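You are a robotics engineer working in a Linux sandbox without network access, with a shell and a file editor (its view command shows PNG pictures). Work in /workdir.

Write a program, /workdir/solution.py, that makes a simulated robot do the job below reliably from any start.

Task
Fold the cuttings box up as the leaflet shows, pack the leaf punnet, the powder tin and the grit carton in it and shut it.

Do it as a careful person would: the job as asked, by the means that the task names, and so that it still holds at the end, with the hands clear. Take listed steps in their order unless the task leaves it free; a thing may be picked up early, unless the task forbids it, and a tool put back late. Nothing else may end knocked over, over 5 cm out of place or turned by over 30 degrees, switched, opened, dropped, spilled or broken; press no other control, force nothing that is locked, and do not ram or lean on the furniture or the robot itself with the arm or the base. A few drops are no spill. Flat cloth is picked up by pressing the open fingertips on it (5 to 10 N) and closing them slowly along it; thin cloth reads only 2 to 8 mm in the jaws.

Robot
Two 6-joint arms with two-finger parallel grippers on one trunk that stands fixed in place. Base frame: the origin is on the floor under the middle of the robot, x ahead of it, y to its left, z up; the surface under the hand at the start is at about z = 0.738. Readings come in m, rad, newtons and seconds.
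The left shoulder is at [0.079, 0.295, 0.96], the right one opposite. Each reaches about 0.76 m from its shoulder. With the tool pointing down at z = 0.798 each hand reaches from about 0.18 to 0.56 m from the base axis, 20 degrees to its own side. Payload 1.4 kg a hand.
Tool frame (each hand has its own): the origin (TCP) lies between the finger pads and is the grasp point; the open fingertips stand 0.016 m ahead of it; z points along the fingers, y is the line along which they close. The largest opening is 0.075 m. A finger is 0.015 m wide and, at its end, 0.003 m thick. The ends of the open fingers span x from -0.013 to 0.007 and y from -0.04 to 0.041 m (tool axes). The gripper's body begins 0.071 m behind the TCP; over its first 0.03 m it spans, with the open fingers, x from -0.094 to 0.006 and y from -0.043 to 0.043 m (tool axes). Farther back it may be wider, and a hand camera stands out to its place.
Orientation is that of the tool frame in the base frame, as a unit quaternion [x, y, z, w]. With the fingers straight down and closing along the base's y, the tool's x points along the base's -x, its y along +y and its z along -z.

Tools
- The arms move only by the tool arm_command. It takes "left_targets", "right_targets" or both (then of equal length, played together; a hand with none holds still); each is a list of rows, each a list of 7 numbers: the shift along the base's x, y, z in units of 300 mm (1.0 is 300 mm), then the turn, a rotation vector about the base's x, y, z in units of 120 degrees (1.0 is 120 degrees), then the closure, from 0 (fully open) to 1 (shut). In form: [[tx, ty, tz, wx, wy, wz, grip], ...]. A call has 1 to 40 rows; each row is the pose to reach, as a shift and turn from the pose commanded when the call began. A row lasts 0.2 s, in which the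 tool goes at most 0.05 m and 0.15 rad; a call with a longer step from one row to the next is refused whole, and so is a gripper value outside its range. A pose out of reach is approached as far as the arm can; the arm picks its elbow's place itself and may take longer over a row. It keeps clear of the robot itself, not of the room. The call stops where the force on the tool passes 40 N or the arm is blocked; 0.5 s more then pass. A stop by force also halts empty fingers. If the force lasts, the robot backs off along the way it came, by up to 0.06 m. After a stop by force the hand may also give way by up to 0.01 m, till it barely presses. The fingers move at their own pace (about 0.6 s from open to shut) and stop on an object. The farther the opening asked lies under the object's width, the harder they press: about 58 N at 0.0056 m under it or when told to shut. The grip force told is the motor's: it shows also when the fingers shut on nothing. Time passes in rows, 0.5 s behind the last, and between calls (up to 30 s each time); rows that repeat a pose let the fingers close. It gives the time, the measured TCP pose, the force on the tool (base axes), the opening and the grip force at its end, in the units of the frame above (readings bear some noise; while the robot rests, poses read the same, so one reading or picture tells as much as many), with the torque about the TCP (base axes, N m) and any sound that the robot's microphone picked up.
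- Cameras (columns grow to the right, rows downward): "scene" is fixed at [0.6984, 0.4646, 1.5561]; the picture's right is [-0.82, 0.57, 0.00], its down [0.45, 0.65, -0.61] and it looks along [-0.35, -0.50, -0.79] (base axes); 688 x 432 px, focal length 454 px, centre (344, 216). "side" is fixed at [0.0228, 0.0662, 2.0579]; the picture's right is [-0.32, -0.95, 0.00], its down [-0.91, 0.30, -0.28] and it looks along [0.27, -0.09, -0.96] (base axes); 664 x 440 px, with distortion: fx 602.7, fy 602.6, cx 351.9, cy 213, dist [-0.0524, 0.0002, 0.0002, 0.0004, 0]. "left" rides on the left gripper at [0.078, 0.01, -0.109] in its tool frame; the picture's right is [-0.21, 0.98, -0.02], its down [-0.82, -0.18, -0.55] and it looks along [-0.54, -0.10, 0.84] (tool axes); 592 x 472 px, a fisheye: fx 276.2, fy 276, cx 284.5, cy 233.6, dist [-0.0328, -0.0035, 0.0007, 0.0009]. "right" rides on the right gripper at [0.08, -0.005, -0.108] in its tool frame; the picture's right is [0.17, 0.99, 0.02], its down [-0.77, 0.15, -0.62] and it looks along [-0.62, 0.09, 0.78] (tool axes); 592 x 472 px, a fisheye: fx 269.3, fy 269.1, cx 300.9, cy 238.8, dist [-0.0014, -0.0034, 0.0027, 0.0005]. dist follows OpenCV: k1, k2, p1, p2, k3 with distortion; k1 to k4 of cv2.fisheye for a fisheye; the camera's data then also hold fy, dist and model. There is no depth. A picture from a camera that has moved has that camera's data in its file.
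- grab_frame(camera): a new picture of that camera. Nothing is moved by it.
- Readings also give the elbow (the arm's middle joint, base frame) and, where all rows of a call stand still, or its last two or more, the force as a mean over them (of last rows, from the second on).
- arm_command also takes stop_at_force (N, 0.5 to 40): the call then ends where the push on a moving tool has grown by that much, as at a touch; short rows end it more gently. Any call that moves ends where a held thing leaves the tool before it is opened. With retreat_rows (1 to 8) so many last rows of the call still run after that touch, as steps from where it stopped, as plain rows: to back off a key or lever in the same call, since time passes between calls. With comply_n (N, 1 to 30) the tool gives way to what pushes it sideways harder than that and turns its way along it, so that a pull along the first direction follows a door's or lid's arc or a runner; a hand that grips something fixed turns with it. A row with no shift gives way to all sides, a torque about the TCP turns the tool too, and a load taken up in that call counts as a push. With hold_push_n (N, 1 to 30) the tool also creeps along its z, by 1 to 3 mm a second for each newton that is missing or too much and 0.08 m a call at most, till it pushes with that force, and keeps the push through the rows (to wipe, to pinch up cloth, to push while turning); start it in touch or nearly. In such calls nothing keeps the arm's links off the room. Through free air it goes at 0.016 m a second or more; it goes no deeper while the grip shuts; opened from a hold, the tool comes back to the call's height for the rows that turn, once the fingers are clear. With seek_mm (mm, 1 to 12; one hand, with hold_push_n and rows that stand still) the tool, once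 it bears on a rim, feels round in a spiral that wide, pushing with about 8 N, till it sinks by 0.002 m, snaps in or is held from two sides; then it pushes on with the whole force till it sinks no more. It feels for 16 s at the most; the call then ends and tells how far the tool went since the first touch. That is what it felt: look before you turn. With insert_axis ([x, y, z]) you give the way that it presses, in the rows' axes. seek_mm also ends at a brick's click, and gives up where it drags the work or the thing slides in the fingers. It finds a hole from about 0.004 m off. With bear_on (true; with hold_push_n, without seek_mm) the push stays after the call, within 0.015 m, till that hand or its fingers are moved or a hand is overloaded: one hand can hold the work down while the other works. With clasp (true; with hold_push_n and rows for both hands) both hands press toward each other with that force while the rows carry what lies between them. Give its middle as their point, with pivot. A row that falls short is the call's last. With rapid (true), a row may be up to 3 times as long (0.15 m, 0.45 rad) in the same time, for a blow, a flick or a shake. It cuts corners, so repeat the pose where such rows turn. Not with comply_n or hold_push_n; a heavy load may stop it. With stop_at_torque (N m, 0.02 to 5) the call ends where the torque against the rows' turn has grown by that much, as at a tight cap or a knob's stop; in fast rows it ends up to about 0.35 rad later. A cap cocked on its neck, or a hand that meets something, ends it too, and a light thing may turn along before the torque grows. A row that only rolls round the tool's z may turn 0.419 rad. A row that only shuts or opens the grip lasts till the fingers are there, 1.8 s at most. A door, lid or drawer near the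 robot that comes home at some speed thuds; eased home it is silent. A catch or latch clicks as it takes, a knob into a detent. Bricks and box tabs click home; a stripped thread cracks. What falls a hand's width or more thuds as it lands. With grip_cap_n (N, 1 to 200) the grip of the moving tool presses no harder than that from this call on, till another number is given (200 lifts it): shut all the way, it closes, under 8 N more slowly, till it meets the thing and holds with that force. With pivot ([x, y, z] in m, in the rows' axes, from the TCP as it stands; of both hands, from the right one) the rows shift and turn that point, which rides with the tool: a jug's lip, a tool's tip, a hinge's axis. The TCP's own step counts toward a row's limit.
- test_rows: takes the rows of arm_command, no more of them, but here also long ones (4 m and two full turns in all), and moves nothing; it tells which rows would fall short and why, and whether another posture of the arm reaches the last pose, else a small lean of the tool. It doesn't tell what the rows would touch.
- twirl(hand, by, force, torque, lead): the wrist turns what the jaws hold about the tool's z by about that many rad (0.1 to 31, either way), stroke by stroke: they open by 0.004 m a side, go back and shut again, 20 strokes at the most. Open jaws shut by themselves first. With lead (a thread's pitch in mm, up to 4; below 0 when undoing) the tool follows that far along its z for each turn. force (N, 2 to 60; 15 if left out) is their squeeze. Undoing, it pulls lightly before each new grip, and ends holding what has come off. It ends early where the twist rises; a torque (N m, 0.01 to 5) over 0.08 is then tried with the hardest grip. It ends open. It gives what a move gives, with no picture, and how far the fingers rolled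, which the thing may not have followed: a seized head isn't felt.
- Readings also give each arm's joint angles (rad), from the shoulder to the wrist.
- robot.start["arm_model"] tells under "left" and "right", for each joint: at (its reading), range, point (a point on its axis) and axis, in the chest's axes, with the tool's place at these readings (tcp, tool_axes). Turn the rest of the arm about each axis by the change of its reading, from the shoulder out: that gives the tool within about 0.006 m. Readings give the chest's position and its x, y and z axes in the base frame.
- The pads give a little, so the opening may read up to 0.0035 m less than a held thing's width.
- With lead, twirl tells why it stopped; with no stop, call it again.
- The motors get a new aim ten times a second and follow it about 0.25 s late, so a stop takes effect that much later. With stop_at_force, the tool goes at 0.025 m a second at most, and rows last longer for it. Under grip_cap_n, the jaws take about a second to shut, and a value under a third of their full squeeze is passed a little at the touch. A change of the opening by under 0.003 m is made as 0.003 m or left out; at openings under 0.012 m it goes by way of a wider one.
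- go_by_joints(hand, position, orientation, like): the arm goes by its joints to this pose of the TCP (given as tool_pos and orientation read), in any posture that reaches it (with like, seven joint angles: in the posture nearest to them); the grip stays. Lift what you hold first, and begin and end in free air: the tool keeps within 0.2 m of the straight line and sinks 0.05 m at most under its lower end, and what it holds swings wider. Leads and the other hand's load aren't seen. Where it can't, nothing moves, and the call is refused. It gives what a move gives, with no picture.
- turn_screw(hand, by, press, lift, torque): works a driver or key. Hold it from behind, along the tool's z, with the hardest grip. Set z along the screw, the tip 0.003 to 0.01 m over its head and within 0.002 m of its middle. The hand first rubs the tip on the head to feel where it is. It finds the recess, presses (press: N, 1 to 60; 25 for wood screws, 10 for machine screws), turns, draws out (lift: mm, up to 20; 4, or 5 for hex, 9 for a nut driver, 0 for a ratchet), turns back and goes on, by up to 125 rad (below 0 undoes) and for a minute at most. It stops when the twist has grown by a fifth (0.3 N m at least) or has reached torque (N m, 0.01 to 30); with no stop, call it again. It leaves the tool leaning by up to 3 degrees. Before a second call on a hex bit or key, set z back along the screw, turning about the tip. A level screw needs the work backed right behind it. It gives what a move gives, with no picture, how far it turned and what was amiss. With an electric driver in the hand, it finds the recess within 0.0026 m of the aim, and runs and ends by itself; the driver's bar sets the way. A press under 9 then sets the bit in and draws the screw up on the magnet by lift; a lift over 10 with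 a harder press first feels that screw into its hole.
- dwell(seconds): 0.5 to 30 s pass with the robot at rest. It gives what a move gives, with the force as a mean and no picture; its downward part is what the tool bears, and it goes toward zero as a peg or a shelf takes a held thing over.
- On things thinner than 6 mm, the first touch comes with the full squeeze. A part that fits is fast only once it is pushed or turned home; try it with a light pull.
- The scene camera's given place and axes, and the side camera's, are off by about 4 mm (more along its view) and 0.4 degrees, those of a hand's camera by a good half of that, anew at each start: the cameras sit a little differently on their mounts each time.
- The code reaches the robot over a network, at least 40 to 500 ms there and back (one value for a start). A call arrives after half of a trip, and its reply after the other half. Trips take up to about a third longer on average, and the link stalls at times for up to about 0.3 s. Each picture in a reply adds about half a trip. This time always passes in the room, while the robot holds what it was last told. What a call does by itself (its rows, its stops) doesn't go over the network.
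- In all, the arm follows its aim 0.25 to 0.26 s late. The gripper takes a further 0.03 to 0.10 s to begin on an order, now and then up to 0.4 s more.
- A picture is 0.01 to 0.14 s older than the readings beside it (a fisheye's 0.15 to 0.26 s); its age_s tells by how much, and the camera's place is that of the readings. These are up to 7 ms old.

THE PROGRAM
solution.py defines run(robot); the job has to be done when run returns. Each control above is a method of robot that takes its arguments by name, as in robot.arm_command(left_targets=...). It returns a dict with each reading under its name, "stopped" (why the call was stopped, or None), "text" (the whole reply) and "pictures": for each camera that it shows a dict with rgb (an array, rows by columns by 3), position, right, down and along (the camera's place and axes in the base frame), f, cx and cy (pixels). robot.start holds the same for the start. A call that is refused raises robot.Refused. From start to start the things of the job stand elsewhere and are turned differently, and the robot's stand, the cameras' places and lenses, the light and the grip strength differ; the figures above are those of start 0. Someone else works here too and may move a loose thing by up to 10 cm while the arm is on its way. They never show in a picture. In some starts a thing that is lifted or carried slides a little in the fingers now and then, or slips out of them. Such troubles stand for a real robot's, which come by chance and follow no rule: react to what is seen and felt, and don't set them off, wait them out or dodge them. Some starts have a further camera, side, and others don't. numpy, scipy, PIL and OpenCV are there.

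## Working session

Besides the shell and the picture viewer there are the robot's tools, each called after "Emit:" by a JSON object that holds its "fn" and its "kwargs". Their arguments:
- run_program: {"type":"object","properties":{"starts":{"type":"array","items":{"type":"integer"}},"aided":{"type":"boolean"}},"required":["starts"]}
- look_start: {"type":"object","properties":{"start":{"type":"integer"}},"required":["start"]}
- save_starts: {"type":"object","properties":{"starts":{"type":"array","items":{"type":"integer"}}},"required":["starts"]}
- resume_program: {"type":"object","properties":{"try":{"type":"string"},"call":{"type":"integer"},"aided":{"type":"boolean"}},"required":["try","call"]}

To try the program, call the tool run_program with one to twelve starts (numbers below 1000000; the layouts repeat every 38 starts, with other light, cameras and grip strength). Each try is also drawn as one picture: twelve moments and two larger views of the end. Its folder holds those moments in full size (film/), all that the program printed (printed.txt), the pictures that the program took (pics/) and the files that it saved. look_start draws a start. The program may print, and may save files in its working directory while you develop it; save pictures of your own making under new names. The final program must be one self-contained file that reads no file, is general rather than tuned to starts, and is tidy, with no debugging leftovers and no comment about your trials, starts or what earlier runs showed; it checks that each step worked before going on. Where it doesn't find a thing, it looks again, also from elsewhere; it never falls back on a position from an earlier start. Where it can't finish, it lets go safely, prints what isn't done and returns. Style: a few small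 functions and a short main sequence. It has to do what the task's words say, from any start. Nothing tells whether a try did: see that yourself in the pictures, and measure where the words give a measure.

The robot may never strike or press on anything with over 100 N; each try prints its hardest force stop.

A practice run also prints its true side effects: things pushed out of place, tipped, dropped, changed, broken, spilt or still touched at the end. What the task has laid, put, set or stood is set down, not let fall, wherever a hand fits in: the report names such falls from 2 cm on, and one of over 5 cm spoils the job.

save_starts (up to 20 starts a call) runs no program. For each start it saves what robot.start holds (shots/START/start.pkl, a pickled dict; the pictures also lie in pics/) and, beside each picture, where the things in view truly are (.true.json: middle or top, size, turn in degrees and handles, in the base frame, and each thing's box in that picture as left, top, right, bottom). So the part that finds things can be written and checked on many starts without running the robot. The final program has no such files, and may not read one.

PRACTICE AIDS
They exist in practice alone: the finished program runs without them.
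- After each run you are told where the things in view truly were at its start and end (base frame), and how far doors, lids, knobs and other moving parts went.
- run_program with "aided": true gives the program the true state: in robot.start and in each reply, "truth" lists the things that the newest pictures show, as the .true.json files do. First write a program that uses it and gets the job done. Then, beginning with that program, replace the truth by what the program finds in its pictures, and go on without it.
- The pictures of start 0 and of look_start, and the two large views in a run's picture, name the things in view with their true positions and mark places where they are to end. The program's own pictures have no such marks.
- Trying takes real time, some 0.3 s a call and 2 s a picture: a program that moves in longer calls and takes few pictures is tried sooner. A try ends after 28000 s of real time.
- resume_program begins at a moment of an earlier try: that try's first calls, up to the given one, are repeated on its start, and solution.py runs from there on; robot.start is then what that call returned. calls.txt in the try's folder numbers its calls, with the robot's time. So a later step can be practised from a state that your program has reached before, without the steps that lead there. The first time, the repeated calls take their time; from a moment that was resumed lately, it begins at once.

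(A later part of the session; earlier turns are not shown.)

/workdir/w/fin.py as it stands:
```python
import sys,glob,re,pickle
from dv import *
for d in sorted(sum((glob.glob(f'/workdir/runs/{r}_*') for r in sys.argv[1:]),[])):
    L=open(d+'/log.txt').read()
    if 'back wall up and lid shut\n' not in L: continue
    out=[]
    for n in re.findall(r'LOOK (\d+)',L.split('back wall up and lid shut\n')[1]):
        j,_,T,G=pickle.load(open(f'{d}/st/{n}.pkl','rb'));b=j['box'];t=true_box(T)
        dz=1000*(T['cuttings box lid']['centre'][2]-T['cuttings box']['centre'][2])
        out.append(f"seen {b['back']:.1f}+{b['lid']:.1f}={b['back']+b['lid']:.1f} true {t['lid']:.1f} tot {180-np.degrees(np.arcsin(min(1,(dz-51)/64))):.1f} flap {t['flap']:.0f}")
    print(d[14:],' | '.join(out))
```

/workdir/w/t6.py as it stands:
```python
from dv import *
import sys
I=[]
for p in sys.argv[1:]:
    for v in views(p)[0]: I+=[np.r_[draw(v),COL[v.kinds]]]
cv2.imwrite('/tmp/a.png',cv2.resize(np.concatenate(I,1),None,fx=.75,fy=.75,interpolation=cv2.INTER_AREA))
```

```bash
cd /workdir; sed -i 's/s drag:\\d+ .\*\\| .\*=/s slide_blank:\\d+ .* 15\\] /' sm; ./sm 072 | cut -c1-400; cd w; python3 fin.py 072
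```

```text
start13 layin@0:sddL sides@82:L ears@113:LL front@149:L wings@186:L packi@226:ppppppL back@280:L END The box is folded, packed and shut.
start19 layin@0:sppppppddddL sides@140:L ears@171:LL front@207:L wings@244:L packi@284:ppppppppL back@351:LLLL END The box is folded, packed and shut.
start23 layin@0:sppppdL sides@96:L ears@127:LL front@163:L wings@199:[220 swing:906  stopped in row 9 (right hand): the force on the tool passed its limit at 40 N (the readin]LL packi@259:ppppppL back@313:L END The box is folded, packed and shut.
start26 layin@0:sppppddL sides@107:L ears@138:LL front@174:L wings@211:L packi@251:ppppppppL back@318:L END The box is folded, packed and shut.
start30 layin@0:sppppdL sides@97:nLnLL ears@148:LL front@184:L wings@221:L packi@261:ppppppL back@315:L END The box is folded, packed and shut.
start35 layin@0:sppppppddL sides@119:L ears@150:LL front@186:LL wings@237:[263 swing:906  stopped in row 10 (left hand): the force on the tool passed its limit at 40 N (the readin]LL packi@292:ppppppL back@346:LLLL END The box is folded, packed and shut.
072_start13 seen 87.5+90.1=177.6 true 94.2 tot 181.8 flap 86
072_start19 seen 87.4+86.1=173.5 true 86.4 tot 172.8 flap 92 | seen 87.0+86.5=173.4 true 86.4 tot 172.8 flap 92 | seen 86.7+83.9=170.6 true 83.8 tot 170.1 flap 93 | seen 87.8+90.2=178.0 true 95.1 tot 182.7 flap 85
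072_start23 seen 87.2+90.8=178.0 true 94.1 tot 181.8 flap 86
072_start26 seen 119.6+93.5=213.0 true 95.2 tot 183.6 flap 84
072_start30 seen 87.2+90.7=177.9 true 94.3 tot 181.8 flap 86
072_start35 seen 51.6+25.8=77.4 true 29.4 tot 128.6 flap 76 | seen 50.0+31.6=81.6 true 33.2 tot 127.2 flap 76 | seen 50.7+51.3=102.0 true 51.2 tot 127.2 flap 55 | seen 87.7+90.1=177.8 true 95.1 tot 183.6 flap 85
```

```bash
cd /workdir; ./lq 072_start35 138 168; echo; ./lq 072_start23 215 221; ./lq 072_start35 258 264; echo; ./lq 072_start30 98 128 | grep nip
```

```text
138 swing F[-80 -35 80] w47.8
139 swing F[118 -35 20] w47 | x=374
140 swing F[66 -35 47] off[6 -1 0] w48 | yaw=-0 side+=71
141 swing F[24 -35 29] off[-5 -1 0] w48 | side+=150 ear+-=-42 ear++=-42
142 swing F[24 -35 29] off[-6 -2 -1] w48 | side+=152 ear+-=-50 ear++=-50
143 swing F[80 -35 72] w47 | ear+-=-24 ear++=-24
144 swing F[80 -35 80] w47.8
LOOK 150 err: ear+-=22(-24) wing+=2(0)
STEP 150 ears in
151 hold_down K[0 145 15] off[2 0 -1] w0.0
152 hold_down K[0 145 3] off[5 4 -1] w0.0
153 fold_ear F[-64 -110 30] w64 | ear--=-15
154 fold_ear F[-83 -112 30] w3 | ear--=-0
155 fold_ear F[-54 -29 30] w2 | ear--=143
156 fold_ear F[-54 -29 30] w2.5
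157 fold_ear F[-36 -69 70] w15 |
158 fold_ear F[48 -101 30] w64.3
159 fold_ear F[54 -103 30] w17.0
160 fold_ear F[54 -29 30] w0.0
161 fold_ear F[54 -29 30] w0.0
162 fold_ear F[36 -69 70] off[-2 0 1] w16.0
LOOK 168 err:(-24)

215 act K[0 300 100] w55.3
216 hold_down F[0 130 15] off[2 1 -2] w0.0
217 hold_down F[0 130 3] off[4 -4 -6] w0.0
218 swing K[-106 203 17] off[0 0 -3] w49.3
219 swing K[-58 203 39] off[-2 -1 2] w49 | wing-=80
220 swing K[-22 203 15] off[4 1 2] w49 | x=380 y=42 wing-=168 !! stopped in row 9 (right hand): the force on the tool passed its limit at 40
221 until F[3 135 130] off[2 -9 -8] w10 K[-19 204 130] off[6 1 -2] w59 | x=372 y=44 yaw=175 wing-=93
258 swing K[-22 203 15] off[8 1 -3] w49 | wing-=172
259 swing K[-67 203 65] w49 | wing-=95
260 swing K[-67 203 80] w49.0
261 swing K[106 203 17] off[4 1 -2] w49.0
262 swing K[59 203 40] off[12 1 -2] w49 | wing+=61
263 swing K[23 203 16] off[-3 -1 -1] w49 | y=-1 wing+=170 !! stopped in row 10 (left hand): the force on the tool passed its limit at 40 N (
264 until K[20 202 130] off[-3 3 1] w59 F[4 133 130] off[1 -8 -12] w10 | x=375 y=-2 yaw=-3 wing+=94

98 nip F[109 -40 11] off[2 -2 -1] w63.0
99 nip F[105 -40 2] off[3 -1 -2] w61.0
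100 nip F[104 -40 10] off[-27 1 -8] w0 | x=372
108 nip F[109 -40 11] off[2 -1 -1] w63.1
109 nip F[105 -40 2] off[3 -2 -2] w58.8
110 nip F[104 -40 10] off[-26 0 -8] w0.0
118 nip F[109 -40 11] off[3 -2 -1] w62.8
119 nip F[105 -40 2] off[1 -1 -2] w55.7
120 nip F[104 -40 10] off[-3 0 -2] w51 | side+=17
121 nip F[103 -40 13] off[-4 0 -3] w51 | side+=26
122 nip F[109 -40 73] off[0 -2 0] w63 | y=48 side+=9
123 nip F[-109 -40 11] off[2 -1 -2] w63.4
124 nip F[-105 -40 2] off[5 1 -5] w54 | x=370
125 nip F[-104 -40 10] off[7 0 -5] w53 | side-=18
126 nip F[-103 -40 13] off[8 -1 -7] w53 | side-=27
127 nip F[-109 -40 73] w62 | x=369 side-=10
```

```bash
cd /workdir; g(){ W=190 ./lq $1 $2 $3 | grep "tuck_lid\|raise_back\|LOOK" | grep "=\|!!" | sed -E 's/K\[0 58 62\]( off\[[^]]*\])? w5[56]//; s/F\[0 -72 40\]( off\[[^]]*\])? w0//; s/tuck_lid|raise_back_wall//' | cut -c1-110; }; grep THINGS runs/072_start19/log.txt | tail -1; grep -o " [xy]=[-0-9]*\| yaw=[-0-9]*" <(head -n $(grep -n "STEP 351" runs/072_start19/log.txt | cut -d: -f1) runs/072_start19/log.txt) | tail -5 | tr -d '\n'; echo; g 072_start19 360 388; echo; g 072_start35 346 385
```

```text
THINGS 345 punnet [417. -56.] 75x55 err[0. 0.] -0deg; carton [351. -16.] 64x42 err[0. 2.] -1deg; er tin [347. -68.] 48x46 err[-1.  2.] -14deg;
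 x=379 x=380 x=379 y=-41 y=-42
363  K[0 156 35] off[0 0 3] w55  | x=378 y=-47 back=38 lid=4
364  K[0 104 56] off[2 0 -1] w55  | x=377 y=-46 back=73 lid=5
365  K[0 66 67] off[-1 1 -3] w55  | x=378 y=-45 back=90 lid=22
366  K[0 53 56] off[-1 2 -1] w55  | lid=50
367  K[0 52 57] off[-2 2 -2] w55 | lid=54
369   F[0 -33 131] off[1 -2 2] w40 | x=377 y=-48 back=88 lid=46
370   F[0 -33 113] off[0 3 0] w40 | back=82 lid=59 flap=89
371   F[0 -32 95] off[0 6 2] w40 | y=-47 back=83 lid=65 flap=105
372   F[0 -37 86] off[0 5 -3] w40 | y=-46 back=85 lid=72
373   F[0 -42 75] off[0 4 -6] w40 | back=86 lid=80 flap=95
374   F[0 -50 69] off[1 4 -6] w52 | back=87 lid=83 flap=94
375   F[0 -45 74] off[1 -3 -4] w40 | y=-49 lid=86 flap=92 wing-=94
376   F[0 -47 56] off[-1 -2 7] w40 | lid=87
381  F[0 -50 95] w46 | y=-48
LOOK 387 err: top=85(87) inner=95(92) flap=88(92) ear++=81(89) wing+=96(90) ear-+=79(89) wing-=96(94)

LOOK 346 err: front=85(89) top=85(89) inner=95(90) back=-1(1) lid=-2(-0) flap=79(73) side+=77(73)(-32) wing+=9
358  K[0 156 35] w55  | x=363 y=-1 yaw=-7 inner=92 back=38 lid=4 tilt=1
359  K[0 104 56] w55  | yaw=-6 back=74
360  K[0 66 67] off[0 2 -4] w55  | x=362 y=-2 back=91 lid=20 ear++=94
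361  K[0 53 56] off[-1 4 -1] w55  | x=363 y=-3 lid=46 ear++=102 ear-+=93
362  K[0 52 57] off[0 6 0] w55 | lid=47 ear-+=102 tilt=0
363  F[0 -18 144] off[0 0 2] w40 | x=360 y=-8 yaw=-8 lid=46 ear-+=93
364   F[0 -33 131] off[0 -1 2] w40 | x=359 lid=48 flap=77 side+=74
365   F[0 -33 113] w40 | x=360 back=90 lid=49 flap=106 ear++=101
366   F[0 -32 95] off[0 9 5] w40 | y=-7 lid=50 flap=126 ear++=102
367   F[0 -37 86] off[-1 13 6] w40 | back=91 lid=53 flap=130 ear++=104 wing+=87 ear-+=99
368   F[0 -42 75] off[0 16 12] w40 | lid=56 ear++=105 ear-+=110
LOOK 375 err: x=354(353) front=93(89) top=85(87) inner=95(92) back=52(60) lid=26(29) flap=79(76)(-40) wing+=88
376  K[0 302 55] w56 | back=48
379  K[0 104 56] off[2 -3 1] w56  | back=66 lid=30 ear+-=-42
380  K[0 66 67] off[1 -1 -5] w56  | back=87 lid=36
381  K[0 53 56] off[1 2 -2] w56  | back=90 lid=54 ear++=103
383  F[0 -18 144] w40 | y=-16
384   F[0 -33 131] w40 | x=352 y=-21 yaw=-9 back=88 lid=48 ear++=97
385   F[0 -33 113] w40 | back=87 lid=53 flap=96
```

```bash
cd /workdir; W=230 ./lg 072_start19 284 468 | grep "punnet\|tin=" | cut -c1-150 | sed -E 's/K\[0 58 62\]( off\[[^]]*\])? w5[56]...//' | head -24; cd w; ls ../runs/072_start35/v | sort -n | awk -F. '$1>140 && $1<170' | tr '\n' ' '; python3 t6.py 072_start35/v/148 072_start35/v/166
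```

```text
THINGS 289 punnet [311. 439.] 72x52 err[2. 0.] -1deg; carton [375. 367.] 57x44 err[-2.  7.] 0deg;
292 put_in:1063 K[68 483 45] w51.2 |   punnet=[308 437  50]
293 put_in:1064 K[-36 2 78] off[3 3 2] w51.2 |   punnet=[408 -49  82]
294 set_down:696 K[-36 2 31] off[0 0 -2] w51.2 |   punnet=[407 -55  28]
295 set_down:697 K[-36 2 9] off[4 -2 2] w51.2 |   punnet=[407 -54  14]
THINGS 300 punnet [407. -53.] 72x52 err[0. 1.] 1deg;
311 set_down:697 K[31 27 8] off[2 -1 3] w40.8 |   punnet=[417 -56  14]  carton=[350 -18  16]
THINGS 316 punnet [417. -56.] 74x54 err[-0.  0.] -0deg; carton [350. -17.] 66x44 err[-1.  1.] -1deg;
322 pick:685 F[11 -331 7] w65.0 |  der tin=[ 409 -303   10]
337 put_in:1063 F[-24 -258 45] off[-1 1 2] w44.4 |  der tin=[ 409 -302   50]
338 put_in:1064 F[31 -25 78] w44.4 |  der tin=[349 -70  84]
339 set_down:696 F[31 -25 31] w44.4 |  der tin=[348 -70  34]
340 set_down:697 F[31 -25 9] w44.4 |  der tin=[348 -69  14]
THINGS 345 punnet [417. -56.] 75x55 err[0. 0.] -0deg; carton [351. -16.] 64x42 err[0. 2.] -1deg; er tin [347. -68.] 48x46 err[-1.  2.] -14deg;
356 start_back_wall:1112 K[75 103 130] off[4 9 -2] w2.6 | x=377 y=-40 front=90 ear++=87 ear-+=87 tilt=3  punnet=[415 -54  16] der tin=[347 -68  16]  c
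358 start_back_wall:1113 K[75 157 141] w19.6 | x=379 y=-38 front=90 ear-+=84 tilt=0  punnet=[417 -53  14] der tin=[348 -65  14]  carton=[351 -14  14]
363 raise_back_wall:1134 K[0 156 35] off[0 0 3] w55.6 F[0 -72 40] off[0 -2 -4] w0.0 | x=378 y=-47 back=38 lid=4  punnet=[414 -66  14] der tin=[346 -80
364 raise_back_wall:1135 K[0 104 56] off[2 0 -1] w55.6 F[0 -72 40] off[1 -1 -4] w0.0 | x=377 y=-46 back=73 lid=5 ear++=88 ear-+=88  punnet=[413 -64  1
365 raise_back_wall:1136 K[0 66 67] off[-1 1 -3] w55.6 F[0 -72 40] off[1 1 -2] w0.0 | x=378 y=-45 back=90 lid=22 ear++=90 ear-+=90 der tin=[346 -78  1
369 tuck_lid:1150 F[0 -33 131] off[1 -2 2] w40.0 | x=377 y=-48 back=88 lid=46 der tin=[345 -81  14]  carton=[348 -26  12]
375 tuck_lid:1157 F[0 -45 74] off[1 -3 -4] w40.2 | y=-49 lid=86 flap=92 wing-=94  punnet=[413 -69  14]
391 raise_back_wall:1135 K[0 104 56] off[2 -5 1] w56.4 F[0 -72 40] off[1 4 1] w0.0 | y=-47  punnet=[412 -66  14]
392 raise_back_wall:1136 K[0 66 67] off[2 -4 -3] w56.4 F[0 -72 40] off[2 6 1] w0.0 | y=-45 der tin=[344 -79  14]  carton=[348 -24  12]
396 tuck_lid:1150 F[0 -33 131] w40.0 | x=376 y=-54 back=79 lid=58  punnet=[412 -72  14] der tin=[343 -86  14]  carton=[34
148.pkl 166.pkl 
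```

View /tmp/a.png

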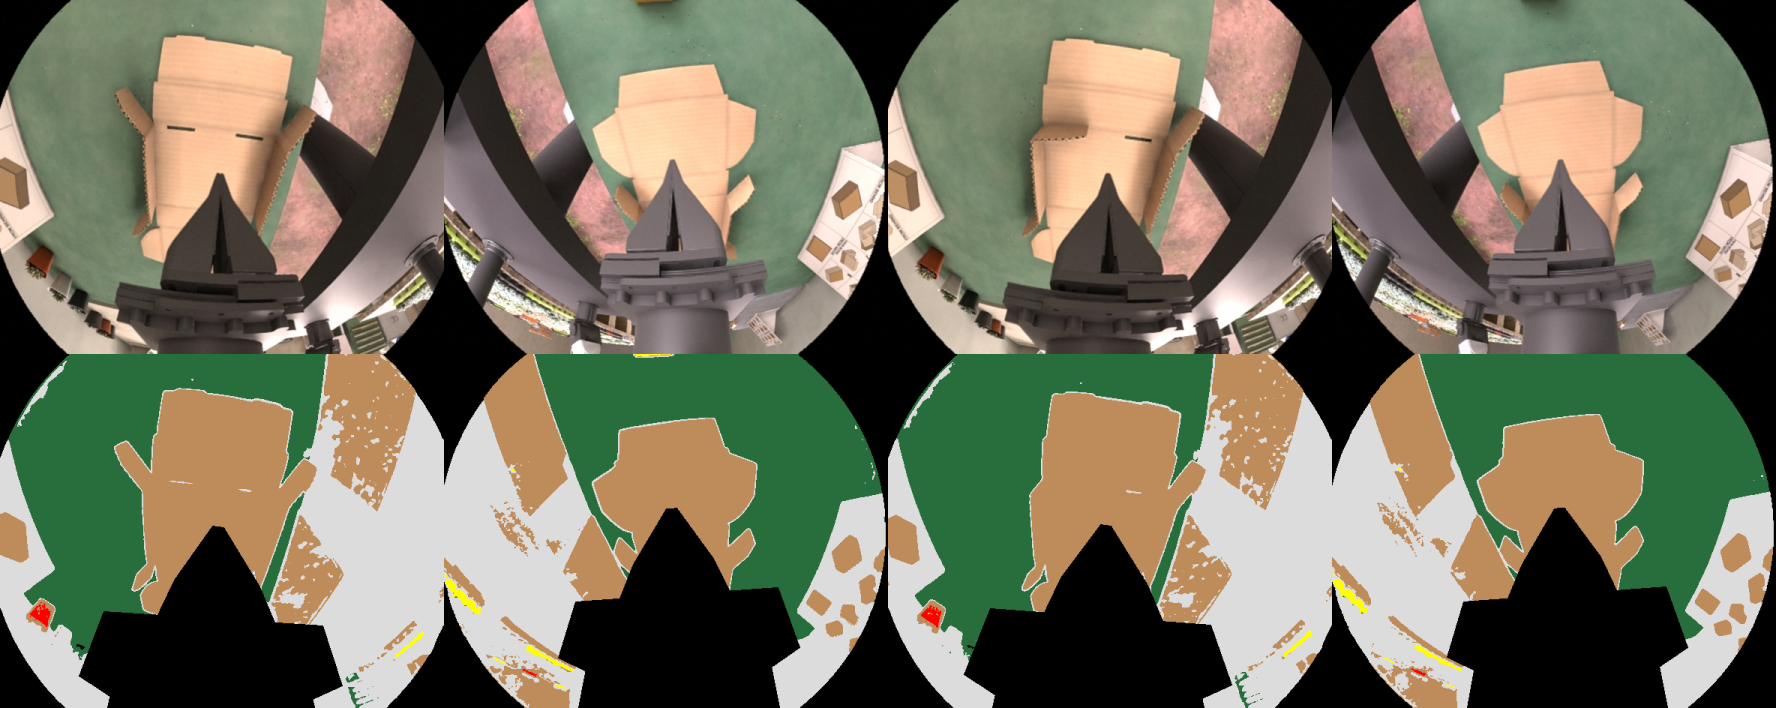

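```bash
cd /workdir; ls; wc -l w/p/*.py; cat solution.py | head -40; cat mk sol sm
```

```text
lg
lq
mk
pics
runs
shots
sm
sol
solution.py
start0
w
  142 w/p/1_geo.py
  125 w/p/2_arm.py
  176 w/p/3_see.py
   50 w/p/4_things.py
  160 w/p/5_move.py
   66 w/p/5z_carry.py
  135 w/p/6_ready.py
  199 w/p/7_fold.py
  138 w/p/8_shut.py
 1191 total
import sys;sys.path.insert(0,'/workdir/w')
import dev
def run(robot): dev.run(robot,)
#!/bin/bash
cat /workdir/w/p/*.py > /workdir/w/main.py
#!/bin/bash
printf "import sys;sys.path.insert(0,'/workdir/w')\nimport dev\ndef run(robot): dev.run(robot,$1)\n" > /workdir/solution.py
#!/bin/bash
# ./sm RUN : one summary per start
for d in /workdir/runs/$1_*; do python3 - $d <<'P'
import sys,re
d=sys.argv[1];out=[];L=open(d+'/log.txt').read().split('\n');n=0
for l in L:
    if l[:1].isdigit(): n=l.split()[0]
    if l.startswith('STEP'): out.append(f'{l.split()[2][:5]}@{l.split()[1]}:')
    elif l.startswith('LOOK'): out[-1]+='L'
    elif re.search(r's slide_blank:\d+ .* 15\] ',l): out[-1]+='d'
    elif re.search(r's survey:',l) and ' 200]' not in l: out[-1]+='s'
    elif re.search(r's pick:\d+ .* 7\] ',l): out[-1]+='p'
    elif re.search(r's nip:.* w[0-9]\.',l): out[-1]+='n'
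    if '!!' in l and 'heard: click' not in l: out[-1]+=f'[{n} {l.split()[2]} {l.split("!!")[1][:90]}]'
    if l.startswith('END'): out.append(l[:60])
print(d.split('_')[-1],*out)
P
done
```

```bash
cd /workdir; cat w/p/1_geo.py w/p/2_arm.py w/p/3_see.py
```

```text
"""Folds the cuttings box from its blank, packs the three things in it and shuts it.

Lengths are in mm, forces in N, joint angles in rad and all other angles in degrees. The room frame is the
robot's base frame with z = 0 on the table. The box frame has its origin under the middle of the box's floor,
y toward the lid and x toward the robot; it is left-handed where the lid lies to the robot's left.
"""
import re
from collections import namedtuple
from contextlib import suppress

import cv2
import numpy as np
from numpy.linalg import inv, norm
from scipy.optimize import least_squares, lsq_linear
from scipy.spatial.transform import Rotation

X, Y, Z = np.eye(3)
ROOM = np.eye(4)


class Failed(Exception):
    """A step could not be done."""


# ---------------------------------------------------------------- geometry

def unit(v):
    return v / (norm(v, axis=-1, keepdims=True) + 1e-12)


def rotation(vector):
    return cv2.Rodrigues(np.asarray(vector, float))[0]


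def turn(axis, degrees):
    return rotation(axis * np.radians(degrees))


def pose(place=(0, 0, 0), axes=np.eye(3)):
    result = np.eye(4)
    result[:3, :3], result[:3, 3] = axes, place
    return result


def flat_pose(x, y, yaw):
    return pose((x, y, 0), turn(Z, yaw))


def apply(frame, points):
    return np.asarray(points) @ frame[:3, :3].T + frame[:3, 3]


def gap(a, b):
    """The shift and the rotation vector that lead from pose a to pose b."""
    return np.r_[b[:3, 3] - a[:3, 3], Rotation.from_matrix(b[:3, :3] @ a[:3, :3].T).as_rotvec()]


def moved(a, by):
    return pose(a[:3, 3] + by[:3], rotation(by[3:]) @ a[:3, :3])


def aim(roll, tilt=0, heading=90):
    """Tool axes: fingers down, the hand's back toward roll, then the fingers leant by tilt toward heading."""
    return turn(turn(Z, heading) @ -Y, tilt) @ turn(Z, roll) @ np.diag([-1., 1, -1])


def nearest(angle, to, period=180):
    return (angle - to + period / 2) % period - period / 2 + to


# ---------------------------------------------------------------- the box

Panel = namedtuple('Panel', 'parent crease axis outline')


def whole(half):
    return half + [(-x, y) for x, y in half[::-1]]


def side_panels(s):
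    """The panels on the near (s = 1) or the far (s = -1) side."""
    def outline(*corners):
        return [(s * x, y) for x, y in corners][::s]
    return {
        ('side', s): Panel('floor', 81.5 * s * X, -s * Y, outline((81.5, -66), (132.6, -66), (132.6, 66), (81.5, 66))),
        ('ear', s, -1): Panel(('side', s), -66 * Y, -X,
                              outline((84.5, -125.6), (120.5, -125.6), (130.5, -107), (130.5, -66), (84.5, -66))),
        ('ear', s, 1): Panel(('side', s), 66 * Y, X,
                             outline((84.5, 66), (130.5, 66), (130.5, 105), (120.5, 124), (84.5, 124))),
        ('wing', s): Panel('lid', 77 * s * X, -s * Y,
                           outline((77, 125), (94, 133), (104, 145), (120, 173), (120, 225), (77, 241)))}


PANELS = {
    'floor': Panel(None, 0 * Y, X, whole([(81.5, -69), (81.5, 69)])),
    'front': Panel('floor', -69 * Y, -X, whole([(83, -120.2), (83, -69)])),
    'top': Panel('front', -120.2 * Y, -X, whole([(79, -127), (79, -120.2)])),
    'inner': Panel('top', -127 * Y, -X,
                   whole([(28, -175.6), (30, -178.7), (60, -178.7), (62, -175.6), (75.5, -175.6), (79, -127)])),
    'back': Panel('floor', 69 * Y, X, whole([(81.5, 69), (81.5, 120)])),
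    'lid': Panel('back', 120 * Y, X, whole([(77, 120), (77, 248)])),
    'flap': Panel('lid', 248 * Y, X, whole([(72, 248), (60.5, 291)])),
    **side_panels(1), **side_panels(-1)}
HALF_CARD = 1.5
PLACE = ('x', 'y', 'yaw')


def flat_box(x, y, yaw):
    """A box is a dict of its place and of the angle of each crease."""
    return {'x': x, 'y': y, 'yaw': yaw, **dict.fromkeys(PANELS, 0)}


def box_frame(box):
    frame = flat_pose(box['x'], box['y'], box['yaw'])
    return frame @ np.diag([1 if frame[0, 0] < 0 else -1, 1, 1, 1])


def panel_frames(box):
    frames = {None: box_frame(box) @ pose(HALF_CARD * Z)}
    for name, (parent, crease, axis, _) in PANELS.items():
        axes = turn(axis, box[name])
        frames[name] = frames[parent] @ pose(crease - axes @ crease, axes)
    return [frames[name] for name in PANELS]


def rim(outline, spacing=4):
    """Points along an outline, each with its outward direction."""
    corners = np.c_[outline, np.zeros(len(outline))]
    return np.array([(a + t * (b - a), np.cross(unit(b - a), Z)) for a, b in zip(corners, np.roll(corners, -1, 0))
                     for t in np.linspace(0, 1, 2 * int(1 + norm(b - a) / spacing), endpoint=False)[1::2]])


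RIMS = [rim(panel.outline) for panel in PANELS.values()]
RIM_ENDS = np.cumsum([len(r) for r in RIMS])[:-1]


def box_edges(box):
    """For points on all panels' edges: their place, the way out of the panel, and the panel's normal."""
    return np.concatenate([(apply(f, r[:, 0]), r[:, 1] @ f[:3, :3].T, np.tile(f[:3, 2], (len(r), 1)))
                           for f, r in zip(panel_frames(box), RIMS)], axis=1)


# ---------------------------------------------------------------- the arms

JOINTS = [0, 1, 3, 4, 5, 6]
TIP = np.array([-0.5, 0, 15.8])
GIVE = 1 / np.array([80, 80, 80, 10, 10, 10])
FRICTION = np.array([2.8, 6, 5, 2.5, 2.5, 2.5]) / 1000
WRIST_LAG = np.array([0, 0, 0, .09, .09, .09])
JOINT_MARGIN = np.array([.03, .03, .35, .03, .03, .03])
LINK_WEIGHTS = np.array([12.8, 8.8, 4.4, 3.4, 5.9])
TABLE_GUESS, MOST_TRIM = 738, .18
# An arm's errors, as they are in the mean and how much they vary: joint zeros, sag per N m, its foot, its camera.
USUAL_ERRORS = np.array([[0, 0, .007, 0, 0, 0], [0, .0012, .0005, .011, .016, 0], [0, 0, 0, 0, -.02, 0], [0] * 6])
ERROR_SIZES = np.array([[.01, .01, .012, .045, .045, .045], [.0001, .0005, .0005, .004, .007, .001],
                        [1.5, 1.5, 12, .008, .008, .004], [2.3, 2.3, 2.5, .004, .004, .004]])


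class Arm:
    """The kinematics of one arm, with the errors that part its readings from its true pose."""

    def __init__(self, start, name):
        model, chest = start['arm_model'][name], np.array(start['chest position'])
        self.name, self.side = name, 1 if name == 'left' else -1
        self.zero, self.range = np.array(model['at'])[JOINTS], np.array(model['range'])[JOINTS].T
        self.points = 1000 * (np.array(model['point'])[JOINTS] + chest)
        self.axes = unit(np.array(model['axis'])[JOINTS])
        self.home = pose(1000 * (model['tcp'] + chest), Rotation.from_matrix(model['tool_axes']).as_matrix().T)
        self.note(start)
        self.middle, self.sliding = self.reach(pose(self.points[0] + 270 * X, aim(0)), self.q, 0), np.zeros(6)
        self.sent, self.in_step = self.read, True
        self.assume(USUAL_ERRORS)
        self.restart()

    def assume(self, errors):
        """Sets the errors, and the trim by which the readings still give the tool's place in the middle posture."""
        self.errors, self.trim = errors, np.zeros(6)
        self.foot = pose(self.points[0], rotation(errors[2, 3:])) @ pose(-self.points[0])
        self.trim[:3] = gap(self.tool(self.middle), self.chain(self.middle)[0])[:3]
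        self.foot = pose(errors[2, :3] - TABLE_GUESS * Z) @ self.foot

    def note(self, reply):
        self.read = pose(1000 * np.array(reply[self.name + '_tool_pos']),
                         Rotation.from_quat(reply[self.name + '_orientation']).as_matrix())
        self.q = self.reach(self.read, np.array(reply[self.name + '_joint angles'])[JOINTS], margin=-.2)
        self.width = 1000 * reply[self.name + '_width']

    def restart(self):
        """Takes the measured state as the commanded one."""
        self.q_goal, self.goal = self.q, self.tip()
        self.push, self.opening, self.last_row = np.zeros(3), self.width, (self.q, 0, self.width)

    def chain(self, q):
        """The tool's pose, and a point and the axis of each joint."""
        frame, points, axes = np.eye(4), [], []
        for point, axis, angle in zip(self.points, self.axes, q - self.zero):
            points.append(apply(frame, point))
            axes.append(frame[:3, :3] @ axis)
            spin = rotation(axis * angle)
            frame = frame @ pose(point - spin @ point, spin)
        return frame @ self.home, np.array(points), np.array(axes)

    def jacobian(self, q, at=0 * Z):
        tool, points, axes = self.chain(q)
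        return np.c_[np.cross(axes, apply(tool, at) - points), axes].T

    def load(self, q):
        """The torque of the arm's own weight on each joint, in N m."""
        tool, points, axes = self.chain(q)
        centres = np.r_[(points[1:4] + points[2:5]) / 2, [points[5], apply(tool, (-44, 0, -90))]]
        levers = np.cross(axes[:, None], centres - points[:, None])[..., 2]
        return -np.triu(levers, -1) @ LINK_WEIGHTS / 1000

    def bend(self, q):
        """How far the joints truly stand from their readings."""
        trim = np.linalg.solve(self.jacobian(q), self.trim)
        return self.errors[0] + self.errors[1] * self.load(q) + trim / max(1, abs(trim).max() / MOST_TRIM)

    def tool(self, q):
        return self.foot @ self.chain(q + self.bend(q))[0]

    def tip(self):
        return self.tool(self.q) @ pose(TIP)

    def reach(self, goal, q, margin, bend=0):
        """Joint angles for a pose; near the joints' limits the tool leans rather than missing its place."""
        low, high = self.range[0] + margin - np.minimum(bend, 0), self.range[1] - margin - np.maximum(bend, 0)
        q, weight = np.clip(q, low, high), np.diag([1, 1, 1, 16, 16, 16])
        for _ in range(30):
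            bounds = np.maximum(low - q, -.3) - 1e-9, np.minimum(high - q, .3) + 1e-9
            miss = gap(self.chain(q + bend)[0], goal)
            change = lsq_linear(weight @ self.jacobian(q + bend), weight @ miss, bounds, 'bvls').x
            q = q + change
            if abs(change).max() < 1e-4:
                break
        return q

    def solve(self, tip, q):
        return self.reach(inv(self.foot) @ tip @ pose(-TIP), q, JOINT_MARGIN, self.bend(q))

    def row(self, goal, push, at):
        """The joint aims that bring the soft arm to goal and press there, their change, and the opening."""
        q = self.solve(goal, self.q_goal)
        change = q - self.q_goal
        self.goal, self.q_goal, self.push = goal, q, push
        self.sliding = np.clip(self.sliding + change / .002, -1, 1)
        torque = push @ self.foot[:3, :3] @ self.jacobian(q + self.bend(q), TIP + at)[:3] / 1000
        aims = q + torque * (GIVE + self.errors[1]) + FRICTION * self.sliding
        self.last_row = aims, 0, self.opening
        return aims, change, self.opening

    def eased(self, rows):
        """The rows, after some more that lead gently from the present posture to the first of them."""
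        return [(q, 0, rows[0][2]) for q in np.linspace(self.q, rows[0][0], 6)] + rows

    def targets(self, rows):
        """Turns rows into those of arm_command, leading the wrist by its lag."""
        first, result = self.sent, []
        for i, (q, change, opening) in enumerate(rows):
            if i + 1 < len(rows):
                q = q + WRIST_LAG * (change + rows[i + 1][1]) / .4
            self.sent = self.chain(self.reach(self.chain(q)[0], q, .012))[0]
            result.append([*gap(first, self.sent) / np.repeat([300, np.radians(120)], 3),
                           np.clip(1 - opening / 75, 0, 1)])
        return np.array(result)


# ---------------------------------------------------------------- seeing

UNSEEN, TABLE, CARD, PUNNET, CARTON, TIN = range(6)
Sight = namedtuple('Sight', 'view camera weight')


def sample(image, pixels, method=cv2.INTER_NEAREST):
    return cv2.remap(image, pixels.astype(np.float32), None, method)


def block(xs, ys, zs):
    return np.stack(np.meshgrid(xs, ys, zs), -1).reshape(-1, 3)


def gripper_parts(width):
    """Corners of the gripper's convex parts in the tool frame."""
    half = width / 2
    finger = np.r_[block((-8, 7), (half, half + 4), [17]), block((-45, 7), (half, half + 22), [-38]),
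                   block((-80, 7), (half, half + 27), [-65])]
    return [finger, finger * (1, -1, 1), block((-94, 8), np.linspace(-1, 1, 5) * max(50, half + 30), (-64, -95)),
            block((-80, 0), (-40, 40), (-80, -140))]


def sort_pixels(rgb, clipped):
    """The kind of each pixel of a white-balanced picture. What is of no other kind may be the punnet."""
    red, yellow = np.moveaxis(-np.diff(np.log(rgb)), -1, 0)
    dark = rgb.max(-1) < 24
    greens = red[~dark & (red < -.09) & (red > -.4)]
    usual = np.median(greens) if len(greens) else -.2
    green = (red < .62 * usual) & (red > usual - .13)
    even = rgb[..., 1] * cv2.blur(1. * green, (61, 61)) < 1.15 * cv2.blur(green * rgb[..., 1], (61, 61))
    rules = {UNSEEN: dark, TABLE: green & even,
             TIN: (red > yellow) & ((red > .58) | (red > .4) & (rgb[..., 0] - rgb[..., 1] > 55)),
             CARTON: (yellow > .55) & (rgb[..., 0] > 90) | (yellow > .38) & (rgb[..., 1] - rgb[..., 2] > 58),
             CARD: (red > .02) & (red + yellow > .17) | clipped & (yellow > .09)}
    return np.uint8(np.select(list(rules.values()), list(rules), PUNNET))


def table_top(kinds):
    """The convex region that the table spans."""
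    table = cv2.morphologyEx(np.uint8(kinds == TABLE), cv2.MORPH_OPEN, np.ones((15, 15)))
    return cv2.fillConvexPoly(table, cv2.convexHull(cv2.findNonZero(table)), 1) if table.any() else table


class View:
    """A picture of a hand's camera, with its pixels sorted by their colour against the gripper's grey."""

    def __init__(self, picture, arm):
        self.lens, self.arm, self.q = picture, arm, arm.q
        axes = Rotation.from_matrix(np.c_[picture['right'], picture['down'], picture['along']]).as_matrix()
        self.mount = inv(arm.read) @ pose(1000 * np.array(picture['position']), axes)
        self.camera = self.expected()
        rgb = cv2.GaussianBlur(picture['rgb'].astype(np.float32), (0, 0), .8)
        grey = sample(rgb, self.project(block([0], range(-22, 23, 2), range(-90, -70, 2)), self.mount)[None])[0] + 8
        clipped = rgb[..., 0] > 240
        rgb = (rgb + 8) / np.median(grey / grey[:, 1:2], axis=0)
        self.redness = rgb[..., 0] - rgb[..., 1]
        self.kinds = sort_pixels(rgb, clipped)
        for part in gripper_parts(arm.width):
            cv2.fillConvexPoly(self.kinds, cv2.convexHull(self.project(part, self.mount).astype(np.int32)), UNSEEN)
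        self.evidence = table_top(self.kinds) * (np.float32(self.kinds == CARD) - (self.kinds == TABLE))

    def expected(self):
        """The camera's pose by the arm's model."""
        return self.arm.tool(self.q) @ self.mount @ moved(ROOM, self.arm.errors[3])

    def project(self, points, camera=None):
        lens = self.lens
        local = apply(inv(self.camera if camera is None else camera), points)
        off = norm(local[..., :2], axis=-1) + 1e-9
        angle = np.minimum(np.arctan2(off, local[..., 2]), 1.4)
        scale = angle * np.polyval([*lens['dist'][::-1], 1], angle ** 2) / off
        return local[..., :2] * scale[..., None] * (lens['f'], lens['fy']) + (lens['cx'], lens['cy'])

    def silhouette(self, points):
        mask = np.zeros_like(self.kinds)
        for outline in np.split(np.int32(16 * self.project(points)), RIM_ENDS):
            cv2.fillPoly(mask, [outline], 1, shift=4)
        return mask

    def trace(self, box, reach):
        """Seeks the box's outline within reach pixels; returns how far given edges lie from what was found."""
        points, outward, normal = box_edges(box)
        pixels = self.project(points)
        across = unit(self.project(points + np.cross(normal, outward)) - pixels)[:, ::-1] * (1, -1)
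        across *= np.sign(np.sum((self.project(points + outward) - pixels) * across, 1, keepdims=True))
        face = HALF_CARD * np.sign(np.sum((self.project(points + normal) - pixels) * across, 1, keepdims=True))
        hidden = sample(self.silhouette(points), pixels[:, None] + np.c_[[2, 6]] * across[:, None]).any(1)
        lines = self.project(points + face * normal)[:, None]
        lines = lines + np.arange(-reach - 5, reach + 5.1, .25)[:, None] * across[:, None]
        kinds, level = sample(self.kinds, lines), sample(self.redness, lines, cv2.INTER_CUBIC)
        step = (level[:, 16:-24] - level[:, 24:-16]) * (kinds[:, 8:-32] == CARD) * (kinds[:, 40:] == TABLE)
        keep = np.flatnonzero(~hidden & (step.max(1) > .2 * np.ptp(level, axis=1)))
        found = lines[keep, step[keep].argmax(1) + 20]

        def misfit(edges, camera=None):
            return np.sum((self.project((edges[0] + face * edges[2])[keep], camera) - found) * across[keep], 1)
        return misfit


def match(box, views):
    """How well the box covers the card and spares the table in these views."""
    points = box_edges(box)[0]
    return sum(view.evidence[view.silhouette(points) > 0].sum() for view in views)


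def search(box, views, names, steps):
    """Changes the named values of the box by ever smaller steps for as long as it matches better."""
    best = match(box, views)
    for step in steps:
        before = None
        while best != before:
            before = best
            for name, change in ((n, s * step / (3 if n == 'yaw' else 1)) for n in names for s in (1, -1)):
                trial = {**box, name: box[name] + change}
                if (score := match(trial, views)) > best:
                    best, box = score, trial
    return box


def find_blank(views):
    guesses = [search(flat_box(420, 0, yaw), views, PLACE, (60, 24)) for yaw in range(0, 360, 45)]
    guesses = sorted(guesses, key=lambda box: match(box, views))[-4:]
    best = max((search(box, views, PLACE, (12, 6)) for box in guesses), key=lambda box: match(box, views))
    reverse = flat_box(*apply(box_frame(best), (0, 112, 0))[:2], best['yaw'] + 180)
    return max(best, search(reverse, views, PLACE, (24, 12, 6)), key=lambda box: match(box, views))


def fit_box(box, views, spread):
    """Fits the values named in spread to the box's outline; spread tells how far each may be off."""
    names, sizes = list(spread), np.array(list(spread.values()))
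    first, x = np.array([box[name] for name in names], float), np.zeros(len(names))

    def state(x):
        return {**box, **dict(zip(names, first + sizes * x))}

    def misfit(x):
        edges = box_edges(state(x))
        return np.concatenate([x] + [trace(edges) / 2 for trace in traces])

    for reach in (12, 8, 5, 3):
        traces = [view.trace(state(x), reach) for view in views]
        x = least_squares(misfit, x, loss='soft_l1', f_scale=reach / 8, ftol=1e-3).x
    return state(x), np.sum(abs(misfit(x)[len(x):]) < 1)


def sight(view, blank):
    """Where a view's camera stood against the flat blank, and how surely; None if it shows too little of it."""
    blank = search(blank, [view], PLACE, (12, 6, 3))
    edges = box_edges(blank)
    for reach in (20, 12, 8, 4, 3):
        trace = view.trace(blank, reach)
        fit = least_squares(lambda x: np.r_[x / np.repeat([10, .04], 3), trace(edges, view.camera @ moved(ROOM, x))],
                            np.zeros(6), x_scale=np.repeat([1, .004], 3), loss='cauchy', f_scale=reach / 4, ftol=1e-4)
        view.camera = view.camera @ moved(ROOM, fit.x)
    if np.sum(abs(fit.fun) < 1) < max(80, .75 * len(fit.fun)):
        return None
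    spread = 2 * inv(fit.jac.T @ fit.jac) + np.diag(np.repeat([.4, .002], 3) ** 2)
    return Sight(view, inv(flat_pose(*map(blank.get, PLACE))) @ view.camera, inv(np.linalg.cholesky(spread)))


def calibrate(arms, series):
    """Sets the arms' errors from series of (the blank, sights of it there); returns the blank at its last place."""
    def misfit(x):
        for arm, errors in zip(arms, x[:48].reshape(2, 4, 6)):
            arm.assume(USUAL_ERRORS + errors * ERROR_SIZES)
        return np.concatenate([x[:48]] + [s.weight @ gap(ROOM, inv(flat_pose(*place) @ s.camera) @ s.view.expected())
                                          for place, (_, sights) in zip(x[48:].reshape(-1, 3), series) for s in sights])

    x = np.r_[np.zeros(48), [blank[name] for blank, _ in series for name in PLACE]]
    for scale in (30, 1.5):
        x = least_squares(misfit, x, loss='soft_l1', f_scale=scale, ftol=1e-3).x
    misfit(x)
    return flat_box(*x[-3:])
```

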